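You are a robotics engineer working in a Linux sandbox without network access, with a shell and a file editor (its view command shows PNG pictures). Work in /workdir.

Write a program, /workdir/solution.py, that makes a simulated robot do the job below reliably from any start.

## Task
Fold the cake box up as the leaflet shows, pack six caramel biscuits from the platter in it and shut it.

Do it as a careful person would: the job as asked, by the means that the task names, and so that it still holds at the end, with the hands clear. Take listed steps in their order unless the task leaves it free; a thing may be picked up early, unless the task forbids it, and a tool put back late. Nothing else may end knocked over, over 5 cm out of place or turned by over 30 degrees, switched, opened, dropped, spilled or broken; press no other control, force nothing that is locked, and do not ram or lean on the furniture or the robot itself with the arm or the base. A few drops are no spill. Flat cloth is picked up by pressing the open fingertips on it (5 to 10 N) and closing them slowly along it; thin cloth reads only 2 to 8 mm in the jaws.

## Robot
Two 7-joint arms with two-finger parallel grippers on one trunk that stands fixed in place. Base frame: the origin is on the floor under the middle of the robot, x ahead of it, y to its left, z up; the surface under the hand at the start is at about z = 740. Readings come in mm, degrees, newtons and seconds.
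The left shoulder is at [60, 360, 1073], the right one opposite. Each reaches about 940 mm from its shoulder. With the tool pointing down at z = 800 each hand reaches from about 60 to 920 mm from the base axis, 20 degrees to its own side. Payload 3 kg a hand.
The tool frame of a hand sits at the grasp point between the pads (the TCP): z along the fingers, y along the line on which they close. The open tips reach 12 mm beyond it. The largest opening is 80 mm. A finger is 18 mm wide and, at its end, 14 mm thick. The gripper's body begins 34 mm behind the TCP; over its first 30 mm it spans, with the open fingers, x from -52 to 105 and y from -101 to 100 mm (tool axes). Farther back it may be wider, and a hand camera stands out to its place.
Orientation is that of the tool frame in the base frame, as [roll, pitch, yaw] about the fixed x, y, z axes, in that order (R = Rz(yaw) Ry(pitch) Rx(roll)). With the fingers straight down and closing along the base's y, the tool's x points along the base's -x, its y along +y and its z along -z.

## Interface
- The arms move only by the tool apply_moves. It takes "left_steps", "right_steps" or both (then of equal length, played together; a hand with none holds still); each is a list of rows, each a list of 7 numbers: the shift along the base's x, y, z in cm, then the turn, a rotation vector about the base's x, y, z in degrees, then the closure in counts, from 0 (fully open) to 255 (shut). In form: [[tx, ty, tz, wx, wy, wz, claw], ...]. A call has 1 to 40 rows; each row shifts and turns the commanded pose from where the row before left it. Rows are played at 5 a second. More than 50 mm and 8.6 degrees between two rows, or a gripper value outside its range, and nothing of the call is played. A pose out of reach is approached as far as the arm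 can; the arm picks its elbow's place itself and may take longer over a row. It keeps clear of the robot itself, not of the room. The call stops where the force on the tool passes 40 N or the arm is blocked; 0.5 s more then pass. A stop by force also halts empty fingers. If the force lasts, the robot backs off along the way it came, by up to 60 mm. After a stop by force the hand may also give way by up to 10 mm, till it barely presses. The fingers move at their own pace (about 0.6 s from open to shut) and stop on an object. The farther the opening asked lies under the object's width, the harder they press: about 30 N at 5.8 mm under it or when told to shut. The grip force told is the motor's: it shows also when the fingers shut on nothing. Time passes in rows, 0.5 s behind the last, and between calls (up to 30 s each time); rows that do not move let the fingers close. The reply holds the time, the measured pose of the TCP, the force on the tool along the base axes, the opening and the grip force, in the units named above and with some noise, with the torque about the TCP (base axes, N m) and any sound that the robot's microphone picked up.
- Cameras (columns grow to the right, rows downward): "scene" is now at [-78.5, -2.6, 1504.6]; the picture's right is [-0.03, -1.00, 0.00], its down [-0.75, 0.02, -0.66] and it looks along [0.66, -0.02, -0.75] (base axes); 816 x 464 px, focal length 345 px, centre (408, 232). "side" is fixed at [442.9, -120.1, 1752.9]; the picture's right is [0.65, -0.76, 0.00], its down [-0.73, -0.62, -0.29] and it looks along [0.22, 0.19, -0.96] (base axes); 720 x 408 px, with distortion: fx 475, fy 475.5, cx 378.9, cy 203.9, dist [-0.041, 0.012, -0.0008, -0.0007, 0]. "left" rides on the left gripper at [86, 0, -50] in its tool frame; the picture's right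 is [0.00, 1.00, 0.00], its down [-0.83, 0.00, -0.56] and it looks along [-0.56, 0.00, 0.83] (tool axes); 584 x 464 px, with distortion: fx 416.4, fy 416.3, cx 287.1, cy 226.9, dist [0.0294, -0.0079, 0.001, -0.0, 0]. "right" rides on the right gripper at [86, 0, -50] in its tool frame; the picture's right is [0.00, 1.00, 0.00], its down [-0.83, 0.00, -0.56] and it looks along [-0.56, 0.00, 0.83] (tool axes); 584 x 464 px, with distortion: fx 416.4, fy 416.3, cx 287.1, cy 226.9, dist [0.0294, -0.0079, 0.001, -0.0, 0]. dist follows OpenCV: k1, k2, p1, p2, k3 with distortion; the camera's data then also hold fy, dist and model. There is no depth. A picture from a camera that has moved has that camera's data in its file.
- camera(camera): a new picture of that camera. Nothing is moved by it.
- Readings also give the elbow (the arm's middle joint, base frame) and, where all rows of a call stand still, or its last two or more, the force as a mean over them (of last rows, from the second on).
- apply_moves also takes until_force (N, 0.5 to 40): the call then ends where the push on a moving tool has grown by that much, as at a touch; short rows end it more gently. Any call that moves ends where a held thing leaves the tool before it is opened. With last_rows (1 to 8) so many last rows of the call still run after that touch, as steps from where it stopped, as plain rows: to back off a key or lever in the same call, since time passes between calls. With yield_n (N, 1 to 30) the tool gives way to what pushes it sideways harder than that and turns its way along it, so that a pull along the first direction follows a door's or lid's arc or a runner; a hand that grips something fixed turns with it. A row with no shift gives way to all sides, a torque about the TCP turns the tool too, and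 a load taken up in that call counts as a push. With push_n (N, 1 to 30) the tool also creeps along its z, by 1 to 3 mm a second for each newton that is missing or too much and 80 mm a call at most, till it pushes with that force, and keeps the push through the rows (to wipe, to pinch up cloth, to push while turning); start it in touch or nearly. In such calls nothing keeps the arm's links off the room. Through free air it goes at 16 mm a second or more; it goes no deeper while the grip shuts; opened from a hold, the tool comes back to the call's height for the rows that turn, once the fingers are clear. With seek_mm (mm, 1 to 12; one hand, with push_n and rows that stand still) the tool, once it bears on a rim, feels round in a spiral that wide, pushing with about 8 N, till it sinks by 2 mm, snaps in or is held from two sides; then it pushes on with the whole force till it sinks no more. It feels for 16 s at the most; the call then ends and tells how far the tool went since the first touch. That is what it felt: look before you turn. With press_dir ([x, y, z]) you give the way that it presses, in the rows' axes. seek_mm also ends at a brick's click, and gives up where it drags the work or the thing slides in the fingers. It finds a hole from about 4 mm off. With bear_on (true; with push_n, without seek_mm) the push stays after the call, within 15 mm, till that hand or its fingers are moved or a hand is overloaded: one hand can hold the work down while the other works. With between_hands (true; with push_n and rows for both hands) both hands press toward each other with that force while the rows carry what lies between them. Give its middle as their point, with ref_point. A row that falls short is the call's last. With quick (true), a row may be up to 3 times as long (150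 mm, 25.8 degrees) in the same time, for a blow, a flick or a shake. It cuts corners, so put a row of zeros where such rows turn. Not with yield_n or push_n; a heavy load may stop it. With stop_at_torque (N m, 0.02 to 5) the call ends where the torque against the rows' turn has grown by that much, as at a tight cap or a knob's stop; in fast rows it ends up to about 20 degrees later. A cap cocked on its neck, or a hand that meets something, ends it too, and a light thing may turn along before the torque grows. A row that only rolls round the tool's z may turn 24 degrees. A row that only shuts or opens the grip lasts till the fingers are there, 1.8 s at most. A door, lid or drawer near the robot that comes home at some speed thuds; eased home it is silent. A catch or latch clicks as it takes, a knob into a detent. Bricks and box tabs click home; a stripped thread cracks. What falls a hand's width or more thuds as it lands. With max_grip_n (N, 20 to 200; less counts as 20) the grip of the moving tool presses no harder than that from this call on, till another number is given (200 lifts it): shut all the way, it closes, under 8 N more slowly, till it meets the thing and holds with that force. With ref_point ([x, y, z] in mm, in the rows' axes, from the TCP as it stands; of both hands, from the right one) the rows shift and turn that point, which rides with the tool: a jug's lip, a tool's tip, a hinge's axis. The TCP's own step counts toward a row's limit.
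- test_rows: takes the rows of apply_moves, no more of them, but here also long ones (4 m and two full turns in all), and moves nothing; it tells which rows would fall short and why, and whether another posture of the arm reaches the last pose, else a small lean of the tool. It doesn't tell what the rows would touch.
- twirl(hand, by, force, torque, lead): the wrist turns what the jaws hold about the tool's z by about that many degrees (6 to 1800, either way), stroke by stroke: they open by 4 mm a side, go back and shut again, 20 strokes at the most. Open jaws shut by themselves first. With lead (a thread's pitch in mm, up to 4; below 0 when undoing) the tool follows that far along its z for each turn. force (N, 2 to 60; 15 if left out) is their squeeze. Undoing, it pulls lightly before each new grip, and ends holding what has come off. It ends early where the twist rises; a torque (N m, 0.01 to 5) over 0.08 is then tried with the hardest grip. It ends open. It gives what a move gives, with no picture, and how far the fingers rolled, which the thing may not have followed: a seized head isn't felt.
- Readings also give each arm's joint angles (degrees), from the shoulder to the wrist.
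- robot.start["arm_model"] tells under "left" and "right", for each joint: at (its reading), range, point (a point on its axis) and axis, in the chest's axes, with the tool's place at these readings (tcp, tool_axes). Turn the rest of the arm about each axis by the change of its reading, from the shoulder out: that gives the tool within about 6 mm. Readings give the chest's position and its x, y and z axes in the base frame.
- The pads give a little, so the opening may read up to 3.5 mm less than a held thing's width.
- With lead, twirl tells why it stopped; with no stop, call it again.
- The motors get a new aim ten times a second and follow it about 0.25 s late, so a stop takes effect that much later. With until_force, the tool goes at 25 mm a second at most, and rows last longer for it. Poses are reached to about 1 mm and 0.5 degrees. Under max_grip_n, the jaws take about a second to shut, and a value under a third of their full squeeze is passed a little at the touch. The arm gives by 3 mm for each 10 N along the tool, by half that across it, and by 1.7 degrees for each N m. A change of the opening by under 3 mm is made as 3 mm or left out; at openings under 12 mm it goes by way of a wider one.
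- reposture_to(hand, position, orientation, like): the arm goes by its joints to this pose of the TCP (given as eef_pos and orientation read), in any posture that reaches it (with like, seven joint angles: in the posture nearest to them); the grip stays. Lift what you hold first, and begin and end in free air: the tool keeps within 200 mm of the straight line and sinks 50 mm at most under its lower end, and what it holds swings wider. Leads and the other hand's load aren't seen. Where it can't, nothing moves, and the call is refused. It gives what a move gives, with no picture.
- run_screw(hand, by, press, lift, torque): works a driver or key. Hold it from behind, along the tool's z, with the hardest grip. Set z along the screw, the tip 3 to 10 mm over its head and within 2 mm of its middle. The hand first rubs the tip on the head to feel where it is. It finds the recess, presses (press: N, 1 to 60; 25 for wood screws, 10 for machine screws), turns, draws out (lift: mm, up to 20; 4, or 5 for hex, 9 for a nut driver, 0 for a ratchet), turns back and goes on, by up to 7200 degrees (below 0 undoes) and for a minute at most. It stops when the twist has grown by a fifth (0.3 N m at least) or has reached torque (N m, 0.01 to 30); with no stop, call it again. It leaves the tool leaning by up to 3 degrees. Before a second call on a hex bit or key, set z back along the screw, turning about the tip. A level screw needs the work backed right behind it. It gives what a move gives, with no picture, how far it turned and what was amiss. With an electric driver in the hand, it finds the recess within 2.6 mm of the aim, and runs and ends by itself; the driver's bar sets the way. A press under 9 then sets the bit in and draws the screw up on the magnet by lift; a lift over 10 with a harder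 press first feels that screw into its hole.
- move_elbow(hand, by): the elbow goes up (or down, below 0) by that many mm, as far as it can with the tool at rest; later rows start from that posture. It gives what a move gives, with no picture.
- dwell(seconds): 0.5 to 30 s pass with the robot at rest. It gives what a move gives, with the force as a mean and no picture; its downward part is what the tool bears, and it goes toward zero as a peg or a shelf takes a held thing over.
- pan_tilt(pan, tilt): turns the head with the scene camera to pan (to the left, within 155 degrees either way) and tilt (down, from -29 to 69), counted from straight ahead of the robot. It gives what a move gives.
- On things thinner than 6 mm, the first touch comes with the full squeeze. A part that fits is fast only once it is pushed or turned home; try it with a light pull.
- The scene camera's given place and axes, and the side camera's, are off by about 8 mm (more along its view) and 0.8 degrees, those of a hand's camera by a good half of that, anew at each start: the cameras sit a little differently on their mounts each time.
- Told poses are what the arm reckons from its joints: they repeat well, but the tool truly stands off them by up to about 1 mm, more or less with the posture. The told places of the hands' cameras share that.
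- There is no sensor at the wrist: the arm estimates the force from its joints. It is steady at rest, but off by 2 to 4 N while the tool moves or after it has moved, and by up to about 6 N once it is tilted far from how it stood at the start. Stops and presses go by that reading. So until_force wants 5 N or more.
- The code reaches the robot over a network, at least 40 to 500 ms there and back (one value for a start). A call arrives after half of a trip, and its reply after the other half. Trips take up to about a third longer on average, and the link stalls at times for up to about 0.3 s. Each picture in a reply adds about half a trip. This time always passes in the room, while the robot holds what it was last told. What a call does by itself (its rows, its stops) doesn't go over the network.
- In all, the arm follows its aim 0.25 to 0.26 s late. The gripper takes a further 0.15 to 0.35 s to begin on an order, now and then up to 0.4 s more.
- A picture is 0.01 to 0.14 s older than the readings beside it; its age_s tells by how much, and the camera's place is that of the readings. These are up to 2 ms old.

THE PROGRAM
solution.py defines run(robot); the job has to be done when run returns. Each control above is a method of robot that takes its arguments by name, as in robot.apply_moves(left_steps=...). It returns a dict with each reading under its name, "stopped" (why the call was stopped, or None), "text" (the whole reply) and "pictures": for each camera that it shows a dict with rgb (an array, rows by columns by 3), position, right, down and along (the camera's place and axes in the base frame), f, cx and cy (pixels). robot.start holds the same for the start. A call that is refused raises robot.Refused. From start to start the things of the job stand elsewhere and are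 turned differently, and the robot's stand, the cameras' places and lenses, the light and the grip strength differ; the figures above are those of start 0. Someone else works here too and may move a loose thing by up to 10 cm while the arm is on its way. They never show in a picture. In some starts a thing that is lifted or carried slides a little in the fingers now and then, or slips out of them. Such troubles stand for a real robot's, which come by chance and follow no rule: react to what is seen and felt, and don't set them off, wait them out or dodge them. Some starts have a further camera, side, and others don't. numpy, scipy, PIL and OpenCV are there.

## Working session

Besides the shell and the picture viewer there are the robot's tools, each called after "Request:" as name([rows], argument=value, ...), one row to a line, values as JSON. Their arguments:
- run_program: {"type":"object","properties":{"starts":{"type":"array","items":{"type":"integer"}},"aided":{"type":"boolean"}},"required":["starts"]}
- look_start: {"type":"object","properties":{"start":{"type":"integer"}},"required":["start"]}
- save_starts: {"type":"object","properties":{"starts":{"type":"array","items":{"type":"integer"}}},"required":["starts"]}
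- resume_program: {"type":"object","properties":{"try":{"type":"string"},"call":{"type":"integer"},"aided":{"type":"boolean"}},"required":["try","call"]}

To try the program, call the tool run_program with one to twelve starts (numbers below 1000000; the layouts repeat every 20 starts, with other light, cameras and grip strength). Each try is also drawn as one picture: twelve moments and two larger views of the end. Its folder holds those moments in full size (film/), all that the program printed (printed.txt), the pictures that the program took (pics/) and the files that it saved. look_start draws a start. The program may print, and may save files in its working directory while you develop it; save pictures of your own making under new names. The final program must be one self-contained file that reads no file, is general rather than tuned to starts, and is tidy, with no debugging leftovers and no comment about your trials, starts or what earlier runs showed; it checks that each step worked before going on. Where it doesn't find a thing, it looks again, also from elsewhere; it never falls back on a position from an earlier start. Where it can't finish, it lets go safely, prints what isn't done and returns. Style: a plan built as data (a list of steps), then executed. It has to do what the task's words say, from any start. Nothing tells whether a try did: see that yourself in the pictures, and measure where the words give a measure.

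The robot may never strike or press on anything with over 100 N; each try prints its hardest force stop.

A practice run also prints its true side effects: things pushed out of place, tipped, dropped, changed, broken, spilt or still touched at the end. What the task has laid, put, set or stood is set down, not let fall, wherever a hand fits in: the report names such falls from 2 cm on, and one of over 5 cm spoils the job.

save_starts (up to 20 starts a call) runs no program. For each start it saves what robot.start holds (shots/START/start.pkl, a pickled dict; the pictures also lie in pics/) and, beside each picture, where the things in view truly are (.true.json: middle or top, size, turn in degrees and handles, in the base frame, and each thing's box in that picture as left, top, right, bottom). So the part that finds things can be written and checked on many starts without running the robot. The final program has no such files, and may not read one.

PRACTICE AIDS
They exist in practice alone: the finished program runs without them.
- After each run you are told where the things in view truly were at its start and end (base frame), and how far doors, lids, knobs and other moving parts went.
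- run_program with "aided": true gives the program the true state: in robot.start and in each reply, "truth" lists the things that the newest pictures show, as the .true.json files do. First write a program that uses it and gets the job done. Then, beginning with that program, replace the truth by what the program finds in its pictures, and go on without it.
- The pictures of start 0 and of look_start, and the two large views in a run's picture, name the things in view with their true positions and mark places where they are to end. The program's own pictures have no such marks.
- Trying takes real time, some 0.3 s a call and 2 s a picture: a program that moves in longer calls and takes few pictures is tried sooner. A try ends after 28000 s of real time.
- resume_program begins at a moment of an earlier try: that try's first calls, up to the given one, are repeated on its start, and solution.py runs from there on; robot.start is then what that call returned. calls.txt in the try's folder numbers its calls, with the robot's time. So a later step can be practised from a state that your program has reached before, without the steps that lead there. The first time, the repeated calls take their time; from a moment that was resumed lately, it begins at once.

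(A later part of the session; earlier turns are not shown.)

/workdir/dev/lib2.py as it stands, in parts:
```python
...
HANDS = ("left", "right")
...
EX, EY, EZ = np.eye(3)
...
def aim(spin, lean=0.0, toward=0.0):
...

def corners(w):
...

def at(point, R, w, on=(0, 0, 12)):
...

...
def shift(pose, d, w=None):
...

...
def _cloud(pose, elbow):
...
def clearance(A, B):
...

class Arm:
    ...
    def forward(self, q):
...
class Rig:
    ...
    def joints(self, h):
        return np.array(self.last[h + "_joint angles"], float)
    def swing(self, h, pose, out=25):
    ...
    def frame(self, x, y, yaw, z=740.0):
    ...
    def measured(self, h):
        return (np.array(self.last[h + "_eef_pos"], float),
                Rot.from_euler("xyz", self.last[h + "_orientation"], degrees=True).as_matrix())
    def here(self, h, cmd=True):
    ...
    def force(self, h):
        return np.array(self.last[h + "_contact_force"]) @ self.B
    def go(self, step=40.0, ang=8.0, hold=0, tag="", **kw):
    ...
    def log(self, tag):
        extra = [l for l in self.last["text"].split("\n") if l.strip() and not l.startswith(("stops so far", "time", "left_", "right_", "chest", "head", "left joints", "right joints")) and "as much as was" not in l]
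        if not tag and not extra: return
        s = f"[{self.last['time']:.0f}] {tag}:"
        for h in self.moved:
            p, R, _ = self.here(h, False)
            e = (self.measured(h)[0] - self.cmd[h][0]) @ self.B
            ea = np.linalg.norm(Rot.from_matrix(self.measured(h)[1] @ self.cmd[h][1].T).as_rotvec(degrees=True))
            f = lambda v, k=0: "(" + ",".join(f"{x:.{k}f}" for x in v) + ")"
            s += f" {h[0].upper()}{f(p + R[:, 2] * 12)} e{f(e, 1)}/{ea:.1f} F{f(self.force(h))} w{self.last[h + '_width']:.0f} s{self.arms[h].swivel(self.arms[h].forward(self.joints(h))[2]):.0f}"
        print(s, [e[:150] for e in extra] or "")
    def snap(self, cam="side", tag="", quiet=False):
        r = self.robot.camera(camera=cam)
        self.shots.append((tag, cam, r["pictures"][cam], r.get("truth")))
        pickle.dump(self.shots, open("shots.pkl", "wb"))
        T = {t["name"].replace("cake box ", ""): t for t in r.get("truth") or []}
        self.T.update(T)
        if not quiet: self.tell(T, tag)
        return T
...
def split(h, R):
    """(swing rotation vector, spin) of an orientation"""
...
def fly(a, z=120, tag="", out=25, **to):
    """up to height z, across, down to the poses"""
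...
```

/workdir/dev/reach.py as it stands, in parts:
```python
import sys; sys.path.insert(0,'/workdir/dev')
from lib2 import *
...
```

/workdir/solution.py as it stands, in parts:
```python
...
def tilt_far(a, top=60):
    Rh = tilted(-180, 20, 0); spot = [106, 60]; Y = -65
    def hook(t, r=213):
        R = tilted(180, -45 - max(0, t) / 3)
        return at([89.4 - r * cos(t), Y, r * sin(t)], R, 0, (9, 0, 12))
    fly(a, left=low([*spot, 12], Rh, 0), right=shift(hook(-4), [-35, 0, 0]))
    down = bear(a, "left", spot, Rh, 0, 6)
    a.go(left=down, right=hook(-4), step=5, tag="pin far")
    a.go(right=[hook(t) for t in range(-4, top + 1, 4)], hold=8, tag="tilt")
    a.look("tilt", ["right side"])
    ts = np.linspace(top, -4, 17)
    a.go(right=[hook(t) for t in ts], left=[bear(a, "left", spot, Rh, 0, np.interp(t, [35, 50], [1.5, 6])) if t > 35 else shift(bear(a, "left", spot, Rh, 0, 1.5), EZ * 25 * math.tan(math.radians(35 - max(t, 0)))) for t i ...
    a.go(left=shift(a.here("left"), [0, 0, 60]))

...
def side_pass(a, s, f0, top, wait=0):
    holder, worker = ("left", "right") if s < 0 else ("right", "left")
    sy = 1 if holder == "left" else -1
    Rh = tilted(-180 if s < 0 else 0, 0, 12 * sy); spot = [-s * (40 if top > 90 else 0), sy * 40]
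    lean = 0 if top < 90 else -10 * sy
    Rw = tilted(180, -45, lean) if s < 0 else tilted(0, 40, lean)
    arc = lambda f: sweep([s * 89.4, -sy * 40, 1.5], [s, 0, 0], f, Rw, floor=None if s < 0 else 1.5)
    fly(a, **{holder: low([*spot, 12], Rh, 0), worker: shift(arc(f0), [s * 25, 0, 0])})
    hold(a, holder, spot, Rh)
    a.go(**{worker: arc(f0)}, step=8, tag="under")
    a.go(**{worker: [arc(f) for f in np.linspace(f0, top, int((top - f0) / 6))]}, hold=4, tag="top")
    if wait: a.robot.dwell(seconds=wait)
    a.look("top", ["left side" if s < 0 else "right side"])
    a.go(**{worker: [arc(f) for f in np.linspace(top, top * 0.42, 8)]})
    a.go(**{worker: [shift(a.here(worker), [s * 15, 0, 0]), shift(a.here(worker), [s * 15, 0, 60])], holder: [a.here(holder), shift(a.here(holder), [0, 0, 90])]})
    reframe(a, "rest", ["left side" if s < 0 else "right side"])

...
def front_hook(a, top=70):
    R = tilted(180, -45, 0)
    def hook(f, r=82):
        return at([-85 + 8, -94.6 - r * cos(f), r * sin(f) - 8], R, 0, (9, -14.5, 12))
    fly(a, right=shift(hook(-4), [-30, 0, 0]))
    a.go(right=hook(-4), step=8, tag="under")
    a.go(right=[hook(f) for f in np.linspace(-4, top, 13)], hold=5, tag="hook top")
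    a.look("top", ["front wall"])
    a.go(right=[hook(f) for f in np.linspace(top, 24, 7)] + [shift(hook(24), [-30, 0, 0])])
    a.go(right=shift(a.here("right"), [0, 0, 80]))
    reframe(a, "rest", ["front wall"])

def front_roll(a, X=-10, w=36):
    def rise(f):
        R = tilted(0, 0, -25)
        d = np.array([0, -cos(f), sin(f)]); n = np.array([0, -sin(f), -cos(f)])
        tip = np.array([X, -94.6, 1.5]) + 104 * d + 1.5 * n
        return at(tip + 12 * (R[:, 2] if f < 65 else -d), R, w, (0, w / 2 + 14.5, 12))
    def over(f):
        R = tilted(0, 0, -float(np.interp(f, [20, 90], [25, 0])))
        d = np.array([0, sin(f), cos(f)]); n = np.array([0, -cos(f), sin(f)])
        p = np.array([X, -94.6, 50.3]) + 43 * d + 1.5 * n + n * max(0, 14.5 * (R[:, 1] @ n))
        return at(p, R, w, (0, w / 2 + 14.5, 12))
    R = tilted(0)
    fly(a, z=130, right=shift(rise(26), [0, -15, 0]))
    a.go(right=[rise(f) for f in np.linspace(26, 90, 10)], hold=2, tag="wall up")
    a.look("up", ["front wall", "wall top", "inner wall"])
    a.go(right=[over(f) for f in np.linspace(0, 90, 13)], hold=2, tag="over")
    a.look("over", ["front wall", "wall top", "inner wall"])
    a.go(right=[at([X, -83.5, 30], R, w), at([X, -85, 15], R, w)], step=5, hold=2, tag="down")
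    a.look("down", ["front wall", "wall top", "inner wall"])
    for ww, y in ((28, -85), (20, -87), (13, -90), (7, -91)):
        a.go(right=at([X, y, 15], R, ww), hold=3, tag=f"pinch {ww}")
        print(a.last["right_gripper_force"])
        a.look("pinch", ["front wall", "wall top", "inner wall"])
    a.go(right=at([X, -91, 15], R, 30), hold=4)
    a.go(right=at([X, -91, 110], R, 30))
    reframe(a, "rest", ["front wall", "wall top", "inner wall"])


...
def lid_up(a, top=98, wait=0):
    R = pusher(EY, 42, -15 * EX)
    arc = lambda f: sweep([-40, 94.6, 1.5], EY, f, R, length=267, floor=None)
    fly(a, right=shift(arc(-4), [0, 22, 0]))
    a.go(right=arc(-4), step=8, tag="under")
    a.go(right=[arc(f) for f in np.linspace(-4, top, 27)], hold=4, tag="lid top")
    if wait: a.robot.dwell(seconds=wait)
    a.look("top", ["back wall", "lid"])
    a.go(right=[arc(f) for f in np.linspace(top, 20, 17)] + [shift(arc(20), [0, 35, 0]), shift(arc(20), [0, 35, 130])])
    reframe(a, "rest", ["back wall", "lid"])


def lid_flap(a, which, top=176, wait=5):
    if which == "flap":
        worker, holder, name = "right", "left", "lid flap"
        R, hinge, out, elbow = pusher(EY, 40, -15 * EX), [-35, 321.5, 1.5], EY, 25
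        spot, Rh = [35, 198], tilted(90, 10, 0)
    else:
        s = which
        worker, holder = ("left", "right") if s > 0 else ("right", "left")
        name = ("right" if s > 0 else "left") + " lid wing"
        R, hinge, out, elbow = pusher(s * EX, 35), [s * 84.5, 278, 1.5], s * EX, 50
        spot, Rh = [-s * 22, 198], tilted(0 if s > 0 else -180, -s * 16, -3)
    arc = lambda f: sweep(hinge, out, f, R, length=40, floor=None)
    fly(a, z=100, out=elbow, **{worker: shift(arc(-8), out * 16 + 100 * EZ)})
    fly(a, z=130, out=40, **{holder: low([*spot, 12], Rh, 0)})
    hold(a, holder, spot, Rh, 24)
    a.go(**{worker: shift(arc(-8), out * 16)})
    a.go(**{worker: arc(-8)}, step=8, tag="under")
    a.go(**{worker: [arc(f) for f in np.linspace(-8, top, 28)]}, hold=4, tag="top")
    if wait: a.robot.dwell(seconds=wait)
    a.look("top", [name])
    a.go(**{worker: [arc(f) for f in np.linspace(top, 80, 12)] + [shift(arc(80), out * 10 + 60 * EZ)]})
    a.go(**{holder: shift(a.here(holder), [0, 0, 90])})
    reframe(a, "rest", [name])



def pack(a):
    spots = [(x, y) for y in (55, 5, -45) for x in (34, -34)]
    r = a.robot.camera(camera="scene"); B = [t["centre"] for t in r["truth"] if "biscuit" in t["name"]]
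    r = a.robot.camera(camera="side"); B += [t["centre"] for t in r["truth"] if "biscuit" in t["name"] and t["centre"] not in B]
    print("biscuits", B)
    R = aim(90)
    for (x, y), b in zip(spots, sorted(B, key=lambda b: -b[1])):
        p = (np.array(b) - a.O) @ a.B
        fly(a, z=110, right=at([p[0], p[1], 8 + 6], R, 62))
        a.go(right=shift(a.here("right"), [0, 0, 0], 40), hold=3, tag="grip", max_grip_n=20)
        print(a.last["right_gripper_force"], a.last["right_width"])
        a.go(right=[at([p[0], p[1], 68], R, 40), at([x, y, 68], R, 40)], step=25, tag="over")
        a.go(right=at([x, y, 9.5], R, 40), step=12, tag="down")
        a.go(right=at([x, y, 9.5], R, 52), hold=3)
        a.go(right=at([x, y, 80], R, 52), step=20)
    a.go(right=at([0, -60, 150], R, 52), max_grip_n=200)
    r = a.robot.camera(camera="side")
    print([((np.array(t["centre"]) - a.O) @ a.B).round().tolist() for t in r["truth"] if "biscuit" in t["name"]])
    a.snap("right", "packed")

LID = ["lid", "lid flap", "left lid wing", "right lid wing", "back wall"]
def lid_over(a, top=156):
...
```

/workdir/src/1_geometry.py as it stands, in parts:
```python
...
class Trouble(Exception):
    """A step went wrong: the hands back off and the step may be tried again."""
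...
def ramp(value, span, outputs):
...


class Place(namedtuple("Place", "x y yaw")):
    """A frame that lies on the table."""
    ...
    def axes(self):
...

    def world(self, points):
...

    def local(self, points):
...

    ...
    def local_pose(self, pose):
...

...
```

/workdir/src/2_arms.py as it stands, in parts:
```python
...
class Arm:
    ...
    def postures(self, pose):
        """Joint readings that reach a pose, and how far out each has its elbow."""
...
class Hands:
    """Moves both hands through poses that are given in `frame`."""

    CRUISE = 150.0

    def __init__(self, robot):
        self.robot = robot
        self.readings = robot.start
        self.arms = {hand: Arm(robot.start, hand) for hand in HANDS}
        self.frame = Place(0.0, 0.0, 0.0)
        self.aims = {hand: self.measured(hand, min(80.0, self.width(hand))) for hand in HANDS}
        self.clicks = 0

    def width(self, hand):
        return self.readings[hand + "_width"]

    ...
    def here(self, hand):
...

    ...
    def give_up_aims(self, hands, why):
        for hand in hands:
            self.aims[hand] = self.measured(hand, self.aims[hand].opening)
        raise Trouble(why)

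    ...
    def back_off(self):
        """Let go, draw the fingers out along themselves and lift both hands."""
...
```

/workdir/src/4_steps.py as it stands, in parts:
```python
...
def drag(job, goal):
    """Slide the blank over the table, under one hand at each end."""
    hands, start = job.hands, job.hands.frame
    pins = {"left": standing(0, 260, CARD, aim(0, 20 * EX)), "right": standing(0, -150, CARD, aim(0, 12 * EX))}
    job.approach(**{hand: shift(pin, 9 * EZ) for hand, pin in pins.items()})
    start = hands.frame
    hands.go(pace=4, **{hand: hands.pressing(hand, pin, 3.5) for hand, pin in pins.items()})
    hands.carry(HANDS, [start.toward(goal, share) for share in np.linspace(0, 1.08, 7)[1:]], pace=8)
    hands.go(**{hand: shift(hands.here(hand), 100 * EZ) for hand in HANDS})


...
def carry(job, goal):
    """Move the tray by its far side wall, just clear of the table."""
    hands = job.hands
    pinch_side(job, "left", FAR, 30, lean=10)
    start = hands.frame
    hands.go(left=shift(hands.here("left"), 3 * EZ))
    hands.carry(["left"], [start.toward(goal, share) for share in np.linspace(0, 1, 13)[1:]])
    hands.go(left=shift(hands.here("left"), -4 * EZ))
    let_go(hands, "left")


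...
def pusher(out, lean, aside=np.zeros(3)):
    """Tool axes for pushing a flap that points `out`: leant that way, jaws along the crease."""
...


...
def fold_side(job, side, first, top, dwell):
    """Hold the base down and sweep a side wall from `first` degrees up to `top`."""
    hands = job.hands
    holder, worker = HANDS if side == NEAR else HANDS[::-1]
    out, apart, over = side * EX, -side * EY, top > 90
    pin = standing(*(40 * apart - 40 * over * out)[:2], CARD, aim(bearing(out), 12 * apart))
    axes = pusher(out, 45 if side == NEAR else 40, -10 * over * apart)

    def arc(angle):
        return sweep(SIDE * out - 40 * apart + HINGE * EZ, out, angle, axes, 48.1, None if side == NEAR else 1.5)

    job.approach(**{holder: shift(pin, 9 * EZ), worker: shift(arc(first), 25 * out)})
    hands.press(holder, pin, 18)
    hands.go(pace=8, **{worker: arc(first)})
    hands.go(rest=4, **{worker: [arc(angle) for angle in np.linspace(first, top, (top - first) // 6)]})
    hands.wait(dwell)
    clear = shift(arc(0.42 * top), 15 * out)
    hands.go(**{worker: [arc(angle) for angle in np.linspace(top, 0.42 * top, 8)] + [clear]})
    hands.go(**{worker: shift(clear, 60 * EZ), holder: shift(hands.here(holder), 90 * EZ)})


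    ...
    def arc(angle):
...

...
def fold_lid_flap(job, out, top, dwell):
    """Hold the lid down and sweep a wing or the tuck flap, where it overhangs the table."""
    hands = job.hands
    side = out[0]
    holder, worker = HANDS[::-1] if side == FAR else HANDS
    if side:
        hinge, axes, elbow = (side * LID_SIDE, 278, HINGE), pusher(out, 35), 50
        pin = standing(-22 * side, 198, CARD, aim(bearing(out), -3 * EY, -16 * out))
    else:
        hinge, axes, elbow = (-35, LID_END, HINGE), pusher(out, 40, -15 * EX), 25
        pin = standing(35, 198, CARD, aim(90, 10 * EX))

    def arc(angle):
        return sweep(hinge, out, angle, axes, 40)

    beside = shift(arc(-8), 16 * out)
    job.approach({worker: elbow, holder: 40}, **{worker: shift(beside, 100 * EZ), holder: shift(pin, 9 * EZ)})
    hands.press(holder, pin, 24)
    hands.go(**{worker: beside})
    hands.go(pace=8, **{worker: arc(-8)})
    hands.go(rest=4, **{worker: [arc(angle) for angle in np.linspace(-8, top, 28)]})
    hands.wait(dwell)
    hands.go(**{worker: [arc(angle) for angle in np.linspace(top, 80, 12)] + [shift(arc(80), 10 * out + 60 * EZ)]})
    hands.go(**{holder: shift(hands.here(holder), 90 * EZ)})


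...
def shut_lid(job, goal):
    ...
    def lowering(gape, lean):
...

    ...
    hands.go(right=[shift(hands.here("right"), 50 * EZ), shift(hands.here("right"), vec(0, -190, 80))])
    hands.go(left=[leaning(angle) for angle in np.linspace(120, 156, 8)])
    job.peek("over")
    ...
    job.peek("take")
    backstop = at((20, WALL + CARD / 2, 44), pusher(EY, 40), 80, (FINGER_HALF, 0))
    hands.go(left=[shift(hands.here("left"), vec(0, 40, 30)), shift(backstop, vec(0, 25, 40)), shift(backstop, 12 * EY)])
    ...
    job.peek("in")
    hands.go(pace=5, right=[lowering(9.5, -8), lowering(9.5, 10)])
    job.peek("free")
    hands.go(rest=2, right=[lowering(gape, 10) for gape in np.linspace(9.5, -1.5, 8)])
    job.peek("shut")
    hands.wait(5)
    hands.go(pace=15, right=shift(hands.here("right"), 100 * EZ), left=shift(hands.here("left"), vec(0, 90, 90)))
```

```bash
cd /workdir; cat > src/3a_blank.py <<'EOF'
# --------------------------------------------------------------------------
# The blank
# --------------------------------------------------------------------------

CARD = 3.0          # thickness
HINGE = CARD / 2    # height of the creases while the blank lies flat
SIDE = 89.4         # X of the side walls' creases
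WALL = 94.6         # Y of the front and back walls' creases
HEIGHT = 51.0       # of the lid's crease once the back wall stands
LID = 177.4         # the lid's length
LID_SIDE = 84.5     # X of the wings' creases
LID_END = 321.5     # Y of the tuck flap's crease in the flat blank


EOF
cat > src/5_plan.py <<'EOF'
# --------------------------------------------------------------------------
# The plan
# --------------------------------------------------------------------------

# Stations are where the box has to lie; x counts from the table's near edge.
Station = namedtuple("Station", "x y yaw slack_x slack_y slack_yaw")
SIDE_OUT = Station(63, 235, 0, 3.5, 12, 2.2)    # the near side overhangs the edge
LID_OUT = Station(249, 230, 90, 5, 12, 2.5)     # the lid's end overhangs it
CORNER_OUT = Station(89, 170, 25, 6, 8, 3)      # a corner of the lid overhangs it
ON_TABLE = Station(119, 155, 0, 60, 60, 30)

# `done` gives the least angle at which each of some creases has to rest after the step.
Step = namedtuple("Step", "label station action arguments done")
PLAN = [
    Step("loosen the far side", SIDE_OUT, lever_far_side, (), {"far side": 16}),
    Step("crease the near side", SIDE_OUT, fold_side, (NEAR, -12, 80, 0), {"near side": 28}),
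    Step("crease the far side", SIDE_OUT, fold_side, (FAR, 18, 80, 0), {"far side": 30}),
    Step("stand the far side", SIDE_OUT, fold_side, (FAR, 34, 157, 20), {"far side": 68}),
    Step("stand the near side", SIDE_OUT, fold_side, (NEAR, 34, 157, 20), {"near side": 68}),
    Step("turn the front ears in", SIDE_OUT, fold_ears, (FRONT,), {"near front ear": 75, "far front ear": 75}),
    Step("turn the back ears in", SIDE_OUT, fold_ears, (BACK,), {"near back ear": 75, "far back ear": 75}),
    Step("square the near side", SIDE_OUT, square_near_side, (), {"near side": 79}),
    Step("lift the front wall", SIDE_OUT, lift_front_wall, (), {"front wall": 22}),
    Step("lock the front wall", SIDE_OUT, roll_front_wall, (), {"front wall": 80, "inner wall": 80}),
    Step("crease the back wall", LID_OUT, raise_back_wall, (), {}),
    Step("crease the tuck flap", LID_OUT, fold_lid_flap, (EY, 105, 0), {"tuck flap": 40}),
    Step("stand the near wing", LID_OUT, fold_lid_flap, (-EX, 172, 5), {"near wing": 87}),
    Step("stand the far wing", LID_OUT, fold_lid_flap, (EX, 172, 5), {"far wing": 87}),
    *[Step("pack a biscuit", CORNER_OUT, pack, ((x, y),), {}) for y in (55, 5, -45) for x in (34, -34)],
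    Step("shut the lid", CORNER_OUT, shut_lid, (Place(520, 155, 0),), {}),
]


class Job:
    def __init__(self, robot):
        self.hands = Hands(robot)
        self.eyes = Eyes(robot, self.hands)
        self.edge = 401.0
        self.folds = {}

    def survey(self):
        hands = self.hands
        box = hands.frame
        centre = box.world((0, ramp(abs(box.yaw), [30, 90], [60, 170]), 0))
        for hand, toward in (("right", -1), ("left", 1)):
            view = Pose(centre + vec(0, 205 * toward, 220), aim(-90 * toward), 80.0)
            hands.fly(hand, box.local_pose(view))
        hands.frame, self.folds = self.eyes.survey()

    def approach(self, elbows=None, **poses):
        """Fly hands over some poses, see that the box is still in its place, and come down."""
        for hand, pose in poses.items():
            self.hands.fly(hand, pose, (elbows or {}).get(hand, 25))
        self.hands.frame = self.eyes.confirm(list(poses))
        self.hands.go(**poses)

    def bring(self, station):
        goal = Place(self.edge + station.x, station.y, station.yaw)
        for _ in range(5):
            if (np.abs(vec(*self.hands.frame) - goal) <= station[3:]).all():
                return
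            (carry if self.folds["inner wall"] > 60 else drag)(self, goal)
            self.survey()
        raise Trouble("the box could not be brought to its place")

    def peek(self, tag):
        self.eyes.peek(tag)

    def pick_biscuit(self, axes):
        return self.eyes.biscuit(axes)


EOF
cat > dev/shim.py <<'EOF'
# ---------------- dev shim: truth instead of vision
import builtins, pickle
def print(*a):
    with open("log.txt", "a") as f: builtins.print(*a, file=f)
np.set_printoptions(precision=1, suppress=True, linewidth=200)
NAMES = {"left side": "near side", "right side": "far side", "left front ear": "near front ear", "right front ear": "far front ear",
         "left back ear": "near back ear", "right back ear": "far back ear", "front wall": "front wall", "wall top": "wall top", "inner wall": "inner wall",
         "back wall": "back wall", "lid": "lid", "lid flap": "tuck flap", "left lid wing": "near wing", "right lid wing": "far wing"}
def brief(folds):
    return " ".join("".join(w[0] for w in n.split()) + f"{a:.0f}" for n, a in folds.items() if abs(a) > 2.4)
_call = Hands.call
VERBOSE = [False]
def _logged(self, control, **arguments):
    try: _call(self, control, **arguments)
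    finally:
        r = self.readings
        extra = [l[:170] for l in r["text"].split("\n") if l.strip() and not l.startswith(("stops so far", "time", "left_", "right_", "chest", "head", "left joints", "right joints")) and "as much as was" not in l]
        F = max(np.linalg.norm(self.force(h)) for h in HANDS)
        if extra or VERBOSE[0] or F > 30:
            s = f"   [{r['time']:.0f}] {control[:5]}"
            for h in HANDS:
                if h + "_steps" in arguments or arguments.get("hand") == h:
                    p = self.frame.local_pose(self.measured(h, 0))
                    s += f" {h[0].upper()}{(p.point + 12 * p.axes[:, 2]).round(1)} F{(self.force(h) @ self.frame.axes).round()} w{self.width(h):.1f} g{r[h + '_gripper_force']:.0f}"
            print(s, extra or "")
Hands.call = _logged

class TruthEyes:
    def __init__(self, robot, hands):
        self.robot, self.hands, self.shots, self.label = robot, hands, [], ""
        self.folds = {n: 0.0 for n in NAMES.values()}
        self.things = []
        self.read(robot.start.get("truth"))
    def read(self, truth):
        seen = set()
        for t in truth or []:
            n = t["name"].replace("cake box ", "")
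            if n in NAMES and "now" in t: self.folds[NAMES[n]] = t["now"]; seen.add(NAMES[n])
            if n == "cake box": self.place = Place(*t["centre"][:2], t["yaw"]); self.tilt = t["tilt"]; seen.add("box")
        return seen
    def snap(self, cams, tag):
        seen, self.things = set(), []
        for cam in cams:
            try: r = self.robot.camera(camera=cam)
            except self.robot.Refused: continue
            seen |= self.read(r.get("truth")); self.things += r.get("truth") or []
            self.shots.append((self.label + "/" + tag, cam, r["pictures"][cam], r.get("truth"), {k: v for k, v in self.hands.readings.items() if k not in ("pictures", "truth", "text")}))
        return seen
    def save(self):
        pickle.dump(self.shots, open("shots.pkl", "wb"))
    def tell(self, tag, seen):
        print(f" {tag} [{self.hands.readings['time']:.0f}]", vec(*self.place), self.tilt or "", "" if "box" in seen else "?box", brief({n: a for n, a in self.folds.items() if n in seen}))
    def survey(self):
        seen = self.snap(("left", "right", "scene"), "survey"); self.tell("survey", seen)
        return self.place, dict(self.folds)
    def confirm(self, hands):
        seen = self.snap(hands, "hover")
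        if "box" not in seen: return self.hands.frame
        if np.abs(vec(*self.place) - self.hands.frame).max() > 4:
            self.tell("MOVED", seen); raise Trouble("the box has been moved")
        return self.place
    def peek(self, tag, cams=("scene", "side")):
        self.tell(tag, self.snap(cams, tag))
    def biscuit(self, axes):
        hands = self.hands
        def loose():
            B = [hands.frame.local(vec(*t["centre"])) for t in self.things if "biscuit" in t["name"]]
            return [b for b in B if abs(b[0]) > 95 or abs(b[1]) > 100]
        self.snap(("scene",), "biscuits")
        b = max(loose(), key=lambda b: b[1])
        hands.fly("right", at((b[0], b[1], 130), axes, 62))
        self.snap(("right",), "biscuit")
        b = min(loose(), key=lambda c: np.linalg.norm(c - b))
        return b[0], b[1], b[2] - 10
Eyes = TruthEyes

def play(robot, steps, frame=None, openings={}):
    job = Job(robot)
    job.hands.frame = Place(*frame) if frame else job.eyes.place
    for h, w in openings.items(): job.hands.aims[h] = shift(job.hands.aims[h], opening=w)
    try:
        if not openings: job.survey()
        for step in steps:
            print("==", step.label); job.eyes.label = step.label
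            for attempt in range(2):
                try:
                    job.bring(step.station)
                    step.action(job, *step.arguments)
                    job.survey()
                    break
                except Trouble as t:
                    print("TROUBLE", t); job.eyes.peek("trouble"); job.hands.back_off(); job.survey()
            else: return job
            bad = {n: job.folds[n] for n, a in step.done.items() if job.folds[n] < a}
            if bad: print("NOT DONE", bad)
    finally:
        job.eyes.save()
    return job
EOF
cat > dev/build.py <<'EOF'
#!/usr/bin/env python3
"""build.py [extra files...] : src/*.py + extras -> solution.py"""
import glob, sys
text = "".join(open(f).read() for f in sorted(glob.glob("/workdir/src/*.py")))
text += "".join(open(f).read() + "\n" for f in sys.argv[1:])
open("/workdir/solution.py", "w").write(text.rstrip() + "\n")
EOF
cat > dev/fake.py <<'EOF'
"""kinematic stand-in: reports reach and clearance problems"""
import pickle, sys, math, numpy as np
from scipy.spatial.transform import Rotation as Rot
sys.path.insert(0, "/workdir/dev")
import lib2
class Fake:
    class Refused(Exception): pass
    def __init__(self, S, start=0):
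        self.S = S
        self.start = pickle.load(open(f"/workdir/shots/{start}/start.pkl", "rb"))
        self.r = {k: v for k, v in self.start.items() if k not in ("pictures",)}
        self.r["text"] = ""; self.r["stopped"] = None; self.start["text"] = ""
        self.arms = {h: S.Arm(self.start, h) for h in S.HANDS}
        self.fk = {h: lib2.Arm(self.start, h) for h in S.HANDS}
        self.q = {h: np.array(self.start[h + "_joint angles"]) for h in S.HANDS}
        self.pose = {h: [np.array(self.start[h + "_eef_pos"]), Rot.from_euler("xyz", self.start[h + "_orientation"], degrees=True).as_matrix(), 80.0] for h in S.HANDS}
        self.calls = 0; self.show = 20; self.hands = None
    def elbow(self, h): return self.fk[h].forward(self.q[h])[2][3]
    def reply(self):
        self.calls += 1
        for h, (p, R, w) in self.pose.items():
            self.r[h + "_eef_pos"] = p.tolist(); self.r[h + "_orientation"] = Rot.from_matrix(R).as_euler("xyz", degrees=True).tolist()
            self.r[h + "_width"] = 3 if w < 1 else 44 if abs(w - 40) < .1 else w
            self.r[h + "_contact_force"] = [0, 0, max(0, 740 + 3 - (p + lib2.corners(w) @ R.T)[:, 2].min()) * 3]
        return dict(self.r)
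    def where(self):
        f = sys._getframe()
        out = []
        while f:
            if f.f_code.co_filename.endswith("solution.py") and f.f_code.co_name not in ("call", "_logged", "go", "play", "run"): out.append(f"{f.f_code.co_name}:{f.f_lineno}")
            f = f.f_back
        return "<".join(out[:3])
    def clear(self):
        return lib2.clearance(*[lib2._cloud(tuple(self.pose[h]), self.elbow(h)) for h in self.S.HANDS])
    def wrist_room(self, h):
        J = self.fk[h].forward(self.q[h])[2]
        return np.linalg.norm((J[4] - J[0])[:2])
    def apply_moves(self, **kw):
        rows = {h: kw[h + "_steps"] for h in self.S.HANDS if h + "_steps" in kw}
        worst, notes = (1e9,), {}
        for i in range(len(next(iter(rows.values())))):
            for h, rr in rows.items():
                row = np.array(rr[i]); p, R, w = self.pose[h]
                assert np.linalg.norm(row[:3]) <= 5 and np.linalg.norm(row[3:6]) <= 8.6 and -1e-9 <= row[6] <= 255 + 1e-9, row
                self.pose[h] = [p + 10 * row[:3], Rot.from_rotvec(row[3:6], degrees=True).as_matrix() @ R, 80 * (1 - row[6] / 255)]
                if not row[:6].any(): continue
                J, sw = self.arms[h].postures(self.S.Pose(*self.pose[h]))
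                ok = (np.minimum(J - self.arms[h].range[:, 0], self.arms[h].range[:, 1] - J) > 2).all(1) if len(J) else np.zeros(0, bool)
                if not ok.any(): notes[h + " unreachable"] = i; continue
                d = np.linalg.norm(J[ok] - self.q[h], axis=1)
                if d.min() > 45: notes[h + " jump"] = (i, round(d.min()), self.q[h].round().tolist())
                self.q[h] = J[ok][d.argmin()]
                if self.wrist_room(h) < 235: notes[h + " wrist near base"] = (i, round(self.wrist_room(h)))
            if i % 2 == 0 or i == len(rr) - 1:
                c = self.clear()
                if c[0] < worst[0]: worst = (*c, i)
        if worst[0] < self.show or notes: print("   ", self.where(), f"CLEAR {worst[0]:.0f} {worst[1:]}" if worst[0] < self.show else "", notes or "")
        return self.reply()
    def reposture_to(self, hand, position, orientation, like):
        q0, q1 = self.q[hand], np.array(like)
        worst, zs = (1e9,), []
        for t in np.linspace(0, 1, 9)[1:]:
            self.q[hand] = q0 + (q1 - q0) * t
            p, R, *_ = self.fk[hand].forward(self.q[hand]); self.pose[hand][:2] = p, R; zs.append(p[2] - 740)
            c = self.clear()
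            if c[0] < worst[0]: worst = (*c, round(t, 2))
        self.pose[hand][:2] = np.array(position), Rot.from_euler("xyz", orientation, degrees=True).as_matrix()
        room = np.minimum(q1 - self.arms[hand].range[:, 0], self.arms[hand].range[:, 1] - q1).min()
        if worst[0] < self.show + 10 or room < 8 or q1[1] < 0 or self.wrist_room(hand) < 240 or min(zs) < 110:
            print("   fly", hand, self.where(), f"CLEAR {worst[0]:.0f} {worst[1:]} room {room:.0f} wrist {self.wrist_room(hand):.0f} zmin {min(zs):.0f}", q1.round())
        return self.reply()
    def dwell(self, seconds): return self.reply()
    def pan_tilt(self, **k): return self.reply()
EOF
cat > dev/dry.py <<'EOF'
import sys, importlib, builtins, numpy as np
sys.path.insert(0, "/workdir"); sys.path.insert(0, "/workdir/dev")
import solution as S, fake
S.print = builtins.print
class Eyes:
    def __init__(self, robot, hands): self.hands = hands; self.folds = {"front wall": 30, "inner wall": 0}; self.n = 0
    def survey(self): return self.hands.frame, self.folds
    def confirm(self, hands): return self.hands.frame
    def peek(self, *a): pass
    def biscuit(self, axes):
        b = self.hands.frame.local(np.array([[775, -158], [698, -147], [621, -136], [764, -233], [687, -223], [450, -20]][self.n % 6] + [748.0])); self.n += 1
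        self.hands.fly("right", S.at((b[0], b[1], 130), axes, 62)); return b
S.Eyes = Eyes
robot = fake.Fake(S)
job = S.Job(robot)
first = int(sys.argv[1]) if len(sys.argv) > 1 else 0
last = int(sys.argv[2]) if len(sys.argv) > 2 else 99
st = S.PLAN[first].station
job.hands.frame = S.Place(job.edge + st.x, st.y, st.yaw) if first else S.Place(527, 110, -3)
job.survey()
for k, step in list(enumerate(S.PLAN))[first:last]:
    print("==", k, step.label, robot.calls)
    job.eyes.folds["inner wall"] = 90 if k > 9 else 0
    goal = S.Place(job.edge + step.station.x, step.station.y, step.station.yaw)
    if np.abs(np.array(job.hands.frame) - goal).max() > 1:
        (S.carry if k > 9 else S.drag)(job, goal); job.hands.frame = goal; job.survey()
    try: step.action(job, *step.arguments)
    except S.Trouble as t: print("TROUBLE", t)
    job.survey()
print(robot.calls, "calls")
EOF
python3 dev/build.py dev/shim.py; time python3 dev/dry.py 2>&1 | cut -c1-200
```

```text
== 0 loosen the far side 2
   [0] apply L[106.   60.   15.1] F[0. 0. 0.] w3.0 g0 R[-164.4  -65.   -21.2] F[ 0.  0. 92.] w3.0 g0 
   [0] apply L[104.   60.3   0.1] F[ 0.  0. 18.] w3.0 g0 R[-129.4  -65.   -21.2] F[ 0.  0. 92.] w3.0 g0 
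   [0] apply L[105.5  60.1  22.1] F[0. 0. 0.] w3.0 g0 R[-129.4  -65.   -21.2] F[ 0.  0. 92.] w3.0 g0 
   [0] apply L[105.5  60.1  82.1] F[0. 0. 0.] w3.0 g0 R[-164.4  -65.   -21.2] F[ 0.  0. 92.] w3.0 g0 
== 1 crease the near side 31
   fly right fly:291<approach:737<fold_side:454 CLEAR 2 ('body', 'body', np.float64(0.38)) room 56 wrist 507 zmin 150 [ 31.  34.  49. 118. -85.  67. -48.]
   [0] apply L[-0. 40. 15.] F[0. 0. 0.] w3.0 g0 R[-159.   -40.   -24.8] F[  0.   0. 103.] w3.0 g0 
   [0] apply L[-2.  40.4  0. ] F[ 0.  0. 18.] w3.0 g0 
   [0] apply R[-134.   -40.   -24.8] F[  0.   0. 103.] w3.0 g0 
   fly right fly:291<survey:731 CLEAR 1 ('body', 'body', np.float64(0.5)) room 62 wrist 523 zmin 114 [ -5.  29.  58. 112. -30.  55. -22.]
== 2 crease the far side 47
== 3 stand the far side 63
== 4 stand the near side 80
   fly right fly:291<approach:737<fold_side:454 CLEAR 4 ('body', 'body', np.float64(0.38)) room 51 wrist 484 zmin 150 [ 24.  33.  53. 123. -97.  59. -43.]
   fly right fly:291<survey:731 CLEAR 11 ('body', 'body', np.float64(0.62)) room 62 wrist 523 zmin 155 [ -5.  29.  58. 112. -30.  55. -22.]
== 5 turn the front ears in 97
== 6 turn the back ears in 115
   fly left fly:291<fold_ears:482 CLEAR 87 ('f-', 'body', np.float64(0.25)) room 7 wrist 313 zmin 150 [ -91.   15.  111.  156.  138.  -26. -122.]
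    fold_ears:483  {'left jump': (2, 55, [-43.0, 9.0, 69.0, 164.0, 106.0, -13.0, -83.0]), 'left wrist near base': (24, 217)}
    fold_ears:485  {'left wrist near base': (8, 228)}
    fly:289<survey:731  {'left wrist near base': (1, 228)}
   fly left fly:291<survey:731 CLEAR 159 ('w5', 'body', np.float64(0.12)) room 27 wrist 349 zmin 85 [-133.   26.  113.  147.  -33.   48.  -85.]
== 7 square the near side 135
   fly left fly:291<approach:737<pinch_side:377 CLEAR 131 ('block', 'block', np.float64(1.0)) room 3 wrist 232 zmin 150 [-123.   29.  118.  171.  -24.   27.  -70.]
    approach:739<pinch_side:377<square_near_side:495  {'left wrist near base': (3, 227)}
    let_go:385<square_near_side:497  {'left wrist near base': (2, 232)}
    fly:289<survey:731  {'left wrist near base': (0, 235)}
== 8 lift the front wall 146
   [0] apply R[-113.4 -190.9  -20.1] F[ 0.  0. 88.] w3.0 g0 
   [0] apply R[ -83.4 -190.9  -20.1] F[ 0.  0. 88.] w3.0 g0 
== 9 lock the front wall 165
    roll_front_wall:544 CLEAR 20 ('body', 'body', 2) 
    roll_front_wall:544 CLEAR 20 ('body', 'body', 2) 
    roll_front_wall:544 CLEAR 20 ('body', 'body', 2) 
    roll_front_wall:544 CLEAR 20 ('body', 'body', 2) 
TROUBLE the tabs did not click
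== 10 crease the back wall 214
   [0] apply R[-36.9 382.1 -28.6] F[  0.   0. 121.] w3.0 g0 
   [0] apply R[-36.9 360.1 -28.6] F[  0.   0. 121.] w3.0 g0 
== 11 crease the tuck flap 252
   [0] apply R[-31.9 376.3 -20.2] F[ 0.  0. 96.] w3.0 g0 
   [0] apply R[-31.9 360.3 -20.2] F[ 0.  0. 96.] w3.0 g0 
   fly right fly:291<survey:731 CLEAR 8 ('body', 'body', np.float64(0.5)) room 54 wrist 489 zmin 156 [-21.  27.  67. 120. -32.  53. -26.]
== 12 stand the near wing 269
   [0] apply R[-140.4  278.   -20.5] F[ 0.  0. 86.] w3.0 g0 
   [0] apply R[-124.4  278.   -20.5] F[ 0.  0. 86.] w3.0 g0 
== 13 stand the far wing 287
   [0] apply L[140.4 278.  -20.5] F[ 0.  0. 86.] w3.0 g0 
   [0] apply L[124.4 278.  -20.5] F[ 0.  0. 86.] w3.0 g0 
    fold_lid_flap:599  {'left wrist near base': (27, 231)}
    fold_lid_flap:601  {'left wrist near base': (5, 235)}
== 14 pack a biscuit 305
== 15 pack a biscuit 330
== 16 pack a biscuit 342
== 17 pack a biscuit 354
== 18 pack a biscuit 366
== 19 pack a biscuit 378
== 20 shut the lid 390
   fly left fly:291<reach:299<shut_lid:654 CLEAR 268 ('block', 'block', np.float64(0.12)) room 9 wrist 261 zmin 83 [ 14. -27. -67. 165.   7.  53.  61.]
   [0] apply L[-47.5 364.4 -19.6] F[ 0.  0. 91.] w3.0 g0 
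   [0] apply L[-47.5 322.4 -19.6] F[ 0.  0. 91.] w3.0 g0 
    shut_lid:656  {'left wrist near base': (17, 233)}
    shut_lid:672 CLEAR 20 ('cam', 'body', 6) 
    shut_lid:677 CLEAR 4 ('cam', 'body', 4) 
    shut_lid:679 CLEAR 4 ('cam', 'body', 4) 
    shut_lid:682 CLEAR 8 ('cam', 'body', 0) 
421 calls
real	0m23.150s
user	0m20.212s
sys	0m2.821s
```

```bash
cd /workdir; python3 - <<'EOF'
import re
def sub(f, a, b):
    s=open(f).read(); assert a in s, (f, a); open(f,'w').write(s.replace(a,b))
sub('src/2_arms.py','CRUISE = 150.0','CRUISE = 165.0')
sub('src/2_arms.py','''        self.clicks = 0

''','''        self.clicks = 0
        self.last_flown = "right"

''')
sub('src/2_arms.py','''        self.aims[hand] = self.measured(hand, self.aims[hand].opening)
        if abs(''','''        self.aims[hand], self.last_flown = self.measured(hand, self.aims[hand].opening), hand
        if abs(''')
sub('src/5_plan.py','''        for hand, toward in (("right", -1), ("left", 1)):
''','''        for hand in sorted(HANDS, key=lambda hand: hand != hands.last_flown):
            toward = hands.arms[hand].outward
''')
sub('src/4_steps.py','job.approach(**{holder: shift(pin, 9 * EZ), worker: shift(arc(first), 25 * out)})','job.approach(**{worker: shift(arc(first), 25 * out), holder: shift(pin, 9 * EZ)})')
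sub('src/4_steps.py','at((20, WALL + CARD / 2, 44), pusher(EY, 40), 80, (FINGER_HALF, 0))','at((10, WALL + CARD / 2, 44), pusher(EY, 50), 80, (FINGER_HALF, 0))')
sub('src/4_steps.py','''    hands.go(pace=5, right=[lowering(9.5, -8), lowering(9.5, 10)])
''','''    hands.go(pace=5, right=lowering(9.5, -8))
    hands.go(left=shift(backstop, vec(0, 90, 90)))
    hands.go(pace=5, right=lowering(9.5, 8))
''')
sub('src/4_steps.py','lowering(gape, 10) for','lowering(gape, 8) for')
sub('src/4_steps.py','''hands.go(pace=15, right=shift(hands.here("right"), 100 * EZ), left=shift(hands.here("left"), vec(0, 90, 90)))''','''hands.go(pace=15, right=shift(hands.here("right"), 100 * EZ))''')
sub('src/4_steps.py','''    hands, start = job.hands, job.hands.frame
    pins''','''    hands = job.hands
    pins''')
sub('dev/dry.py','S.print = builtins.print','S.print = builtins.print; S.Hands.call = S._call')
EOF
python3 dev/build.py dev/shim.py; time python3 dev/dry.py 2>&1 | cut -c1-200
```

```text
== 0 loosen the far side 2
== 1 crease the near side 31
== 2 crease the far side 47
== 3 stand the far side 63
== 4 stand the near side 80
== 5 turn the front ears in 97
== 6 turn the back ears in 115
   fly left fly:292<fold_ears:483 CLEAR 88 ('f-', 'body', np.float64(0.25)) room 3 wrist 311 zmin 161 [ -94.   19.  116.  156.  135.  -30. -120.]
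    fold_ears:484  {'left jump': (3, 47, [-50.0, 28.0, 70.0, 169.0, 71.0, -31.0, -56.0]), 'left wrist near base': (24, 217)}
    fold_ears:486  {'left wrist near base': (8, 228)}
    fly:290<survey:735  {'left wrist near base': (1, 228)}
   fly left fly:292<survey:735 CLEAR 160 ('block', 'body', np.float64(0.12)) room 27 wrist 349 zmin 90 [-133.   26.  113.  147.  -33.   48.  -85.]
== 7 square the near side 135
   fly left fly:292<approach:741<pinch_side:378 CLEAR 128 ('block', 'block', np.float64(1.0)) room 3 wrist 231 zmin 165 [-129.   31.  125.  171.  -20.   30.  -72.]
    approach:743<pinch_side:378<square_near_side:496  {'left wrist near base': (3, 227), 'left jump': (2, 45, [-98.0, 17.0, 96.0, 171.0, -11.0, 12.0, -81.0])}
    let_go:386<square_near_side:498  {'left wrist near base': (2, 230)}
    fly:290<survey:735  {'left wrist near base': (1, 234)}
== 8 lift the front wall 146
== 9 lock the front wall 165
    roll_front_wall:545 CLEAR 20 ('body', 'body', 2) 
    roll_front_wall:545 CLEAR 20 ('body', 'body', 2) 
    roll_front_wall:545 CLEAR 20 ('body', 'body', 2) 
    roll_front_wall:545 CLEAR 20 ('body', 'body', 2) 
TROUBLE the tabs did not click
== 10 crease the back wall 214
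== 11 crease the tuck flap 252
== 12 stand the near wing 269
== 13 stand the far wing 287
    fold_lid_flap:600  {'left wrist near base': (27, 231)}
    fold_lid_flap:602  {'left wrist near base': (6, 235)}
== 14 pack a biscuit 305
== 15 pack a biscuit 330
== 16 pack a biscuit 342
== 17 pack a biscuit 354
== 18 pack a biscuit 366
== 19 pack a biscuit 378
== 20 shut the lid 390
   fly left fly:292<reach:300<shut_lid:655 CLEAR 269 ('block', 'block', np.float64(0.12)) room 9 wrist 260 zmin 86 [  8. -28. -61. 165.   7.  56.  62.]
    shut_lid:657  {'left wrist near base': (17, 233)}
423 calls
real	0m22.778s
user	0m20.058s
sys	0m2.719s
```

```bash
cd /workdir; cat > dev/x_all.py <<'EOF'
def run(robot):
    play(robot, PLAN)
EOF
python3 dev/build.py dev/shim.py dev/x_all.py
```

```text
(no output)
```

Request:
run_program(starts=[0], aided=true)

```text
start 0: the program ran to its end; ended at 553 s after 284 calls; force stops 0; side effects: none; picture: runs/037_start0/film.png
truly, at the start (base frame, mm): cake box middle [527.0, 110.0, 741.0], turned -3.0 degrees; caramel biscuit middle [764.0, -233.0, 758.0], turned 82.0 degrees; cake box inside top [527.0, 112.0, 743.0], turned -3.0 degrees; caramel biscuit middle [775.0, -158.0, 758.0], turned 122.0 degrees; caramel biscuit middle [687.0, -223.0, 758.0], turned 162.0 degrees; caramel biscuit middle [698.0, -147.0, 758.0], turned -158.0 degrees; caramel biscuit middle [610.0, -212.0, 758.0], turned -118.0 degrees; caramel biscuit middle [621.0, -136.0, 758.0], turned -78.0 degrees; cake box right back ear middle [648.0, 222.0, 741.0], turned to 0.0 degrees (shut 90.0, open 0.0); cake box right side middle [641.0, 103.0, 741.0], turned to 0.0 degrees (shut 90.0, open 0.0); cake box right lid wing middle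 [645.0, 340.0, 741.0], turned to 0.0 degrees (shut 90.0, open 0.0); cake box back wall middle [534.0, 229.0, 741.0], turned to -0.0 degrees (shut 90.0, open 0.0); cake box lid middle [541.0, 343.0, 741.0], turned to 0.0 degrees (shut 90.0, open 0.0); cake box inner wall middle [516.0, -64.0, 741.0], turned to 0.0 degrees (shut 90.0, open 0.0); cake box leaflet middle [947.0, 155.0, 873.0], turned -84.0 degrees; cake box wall top middle [518.0, -37.0, 741.0], turned to -0.0 degrees (shut 90.0, open 0.0)
truly, at the end (base frame, mm): cake box middle [463.0, 235.0, 742.0], turned 2.0 degrees; caramel biscuit middle [764.0, -233.0, 758.0], turned 82.0 degrees; cake box inside top [463.0, 237.0, 743.0], turned 2.0 degrees; caramel biscuit middle [775.0, -158.0, 758.0], turned 122.0 degrees; caramel biscuit middle [687.0, -223.0, 758.0], turned 162.0 degrees; caramel biscuit middle [698.0, -147.0, 758.0], turned -158.0 degrees; caramel biscuit middle [610.0, -212.0, 758.0], turned -118.0 degrees; caramel biscuit middle [621.0, -136.0, 758.0], turned -78.0 degrees; cake box left front ear middle [400.0, 141.0, 772.0], turned to 89.4 degrees (shut 90.0, open 0.0); cake box right front ear middle [534.0, 146.0, 772.0], turned to 87.4 degrees (shut 90.0, open 0.0); cake box wall top middle [469.0, 88.0, 742.0], turned to 0.0 degrees (shut 90.0, open 0.0); cake box front wall middle [468.0, 116.0, 742.0], turned to 0.0 degrees (shut 90.0, open 0.0); cake box inner wall middle [470.0, 61.0, 742.0], turned to -0.0 degrees (shut 90.0, open 0.0); cake box lid middle [453.0, 468.0, 741.0], turned to 0.1 degrees (shut 90.0, open 0.0); cake box lid flap middle [448.0, 578.0, 742.0], turned to 0.1 degrees (shut 90.0, open 0.0); cake box right lid wing middle [557.0, 476.0, 742.0], turned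 to 1.1 degrees (shut 90.0, open 0.0)
truly, parts that move: cake box right back ear turns from 90 (shut) to 0 (open) degrees: 0 at the start, -7.7 to 151.1 on the way, 89.8 at the end; cake box right side turns from 90 (shut) to 0 (open) degrees: 0 at the start, 0 to 138.3 on the way, 76 at the end; cake box right lid wing turns from 90 (shut) to 0 (open) degrees: 0 at the start, 0 to 1.4 on the way, 1.1 at the end; cake box back wall turns from 90 (shut) to 0 (open) degrees: -0 at the start, -0.1 to 14.3 on the way, -0.1 at the end; cake box lid turns from 90 (shut) to 0 (open) degrees: 0 at the start, 0 to 0.1 on the way, 0.1 at the end; cake box inner wall turns from 90 (shut) to 0 (open) degrees: 0 at the start, 0 to 0.2 on the way, -0 at the end; cake box wall top turns from 90 (shut) to 0 (open) degrees: -0 at the start, -0.2 to 0.3 on the way, 0 at the end; cake box front wall turns from 90 (shut) to 0 (open) degrees: -0 at the start, -0.1 to 0.1 on the way, 0 at the end
```

```bash
cd /workdir; dev/L 230
```

```text
 survey [6] [527. 110.  -3.]   
== loosen the far side
 survey [40] [471. 232.  -1.]   
 survey [68] [465. 235.   0.]   
 survey [106] [472. 234.   1.]   
NOT DONE {'far side': 0.0}
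== crease the near side
 survey [134] [468. 234.   0.]   
 survey [164] [465. 235.   0.]   
 survey [198] [465. 235.   1.]   
NOT DONE {'near side': 1.3}
== crease the far side
 survey [238] [462. 234.   2.]   
NOT DONE {'far side': 21.0}
== stand the far side
 survey [299] [457. 236.   5.]   
NOT DONE {'far side': 35.8}
== stand the near side
 survey [328] [462. 235.   2.]   
 survey [385] [463. 235.   2.]   
NOT DONE {'near side': 37.4}
== turn the front ears in
 survey [444] [463. 235.   2.]   nfe90 ffe88
== turn the back ears in
   [482] apply L[-117.7   92.8   69.5] F[2. 1. 1.] w64.0 g0 ["left hand out of reach, approached as far as the arm can: row 3 (row 3: the arm can't take that pose from this posture; short by 22.0 mm and 0.0 degrees)"]
TROUBLE the left hand fell short by 62 mm
 trouble [482] [463. 235.   2.]   ns77 nfe89 ffe87
 survey [498] [463. 235.   2.]   nfe89 ffe87
   [536] apply L[-117.4   93.4   69.5] F[1. 1. 1.] w64.0 g0 ["left hand out of reach, approached as far as the arm can: row 3 (row 3: the arm can't take that pose from this posture; short by 22.0 mm and 0.0 degrees)"]
TROUBLE the left hand fell short by 62 mm
 trouble [536] [463. 235.   2.]   ns77 nfe89 ffe87
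 survey [553] [463. 235.   2.]   nfe89 ffe87
```

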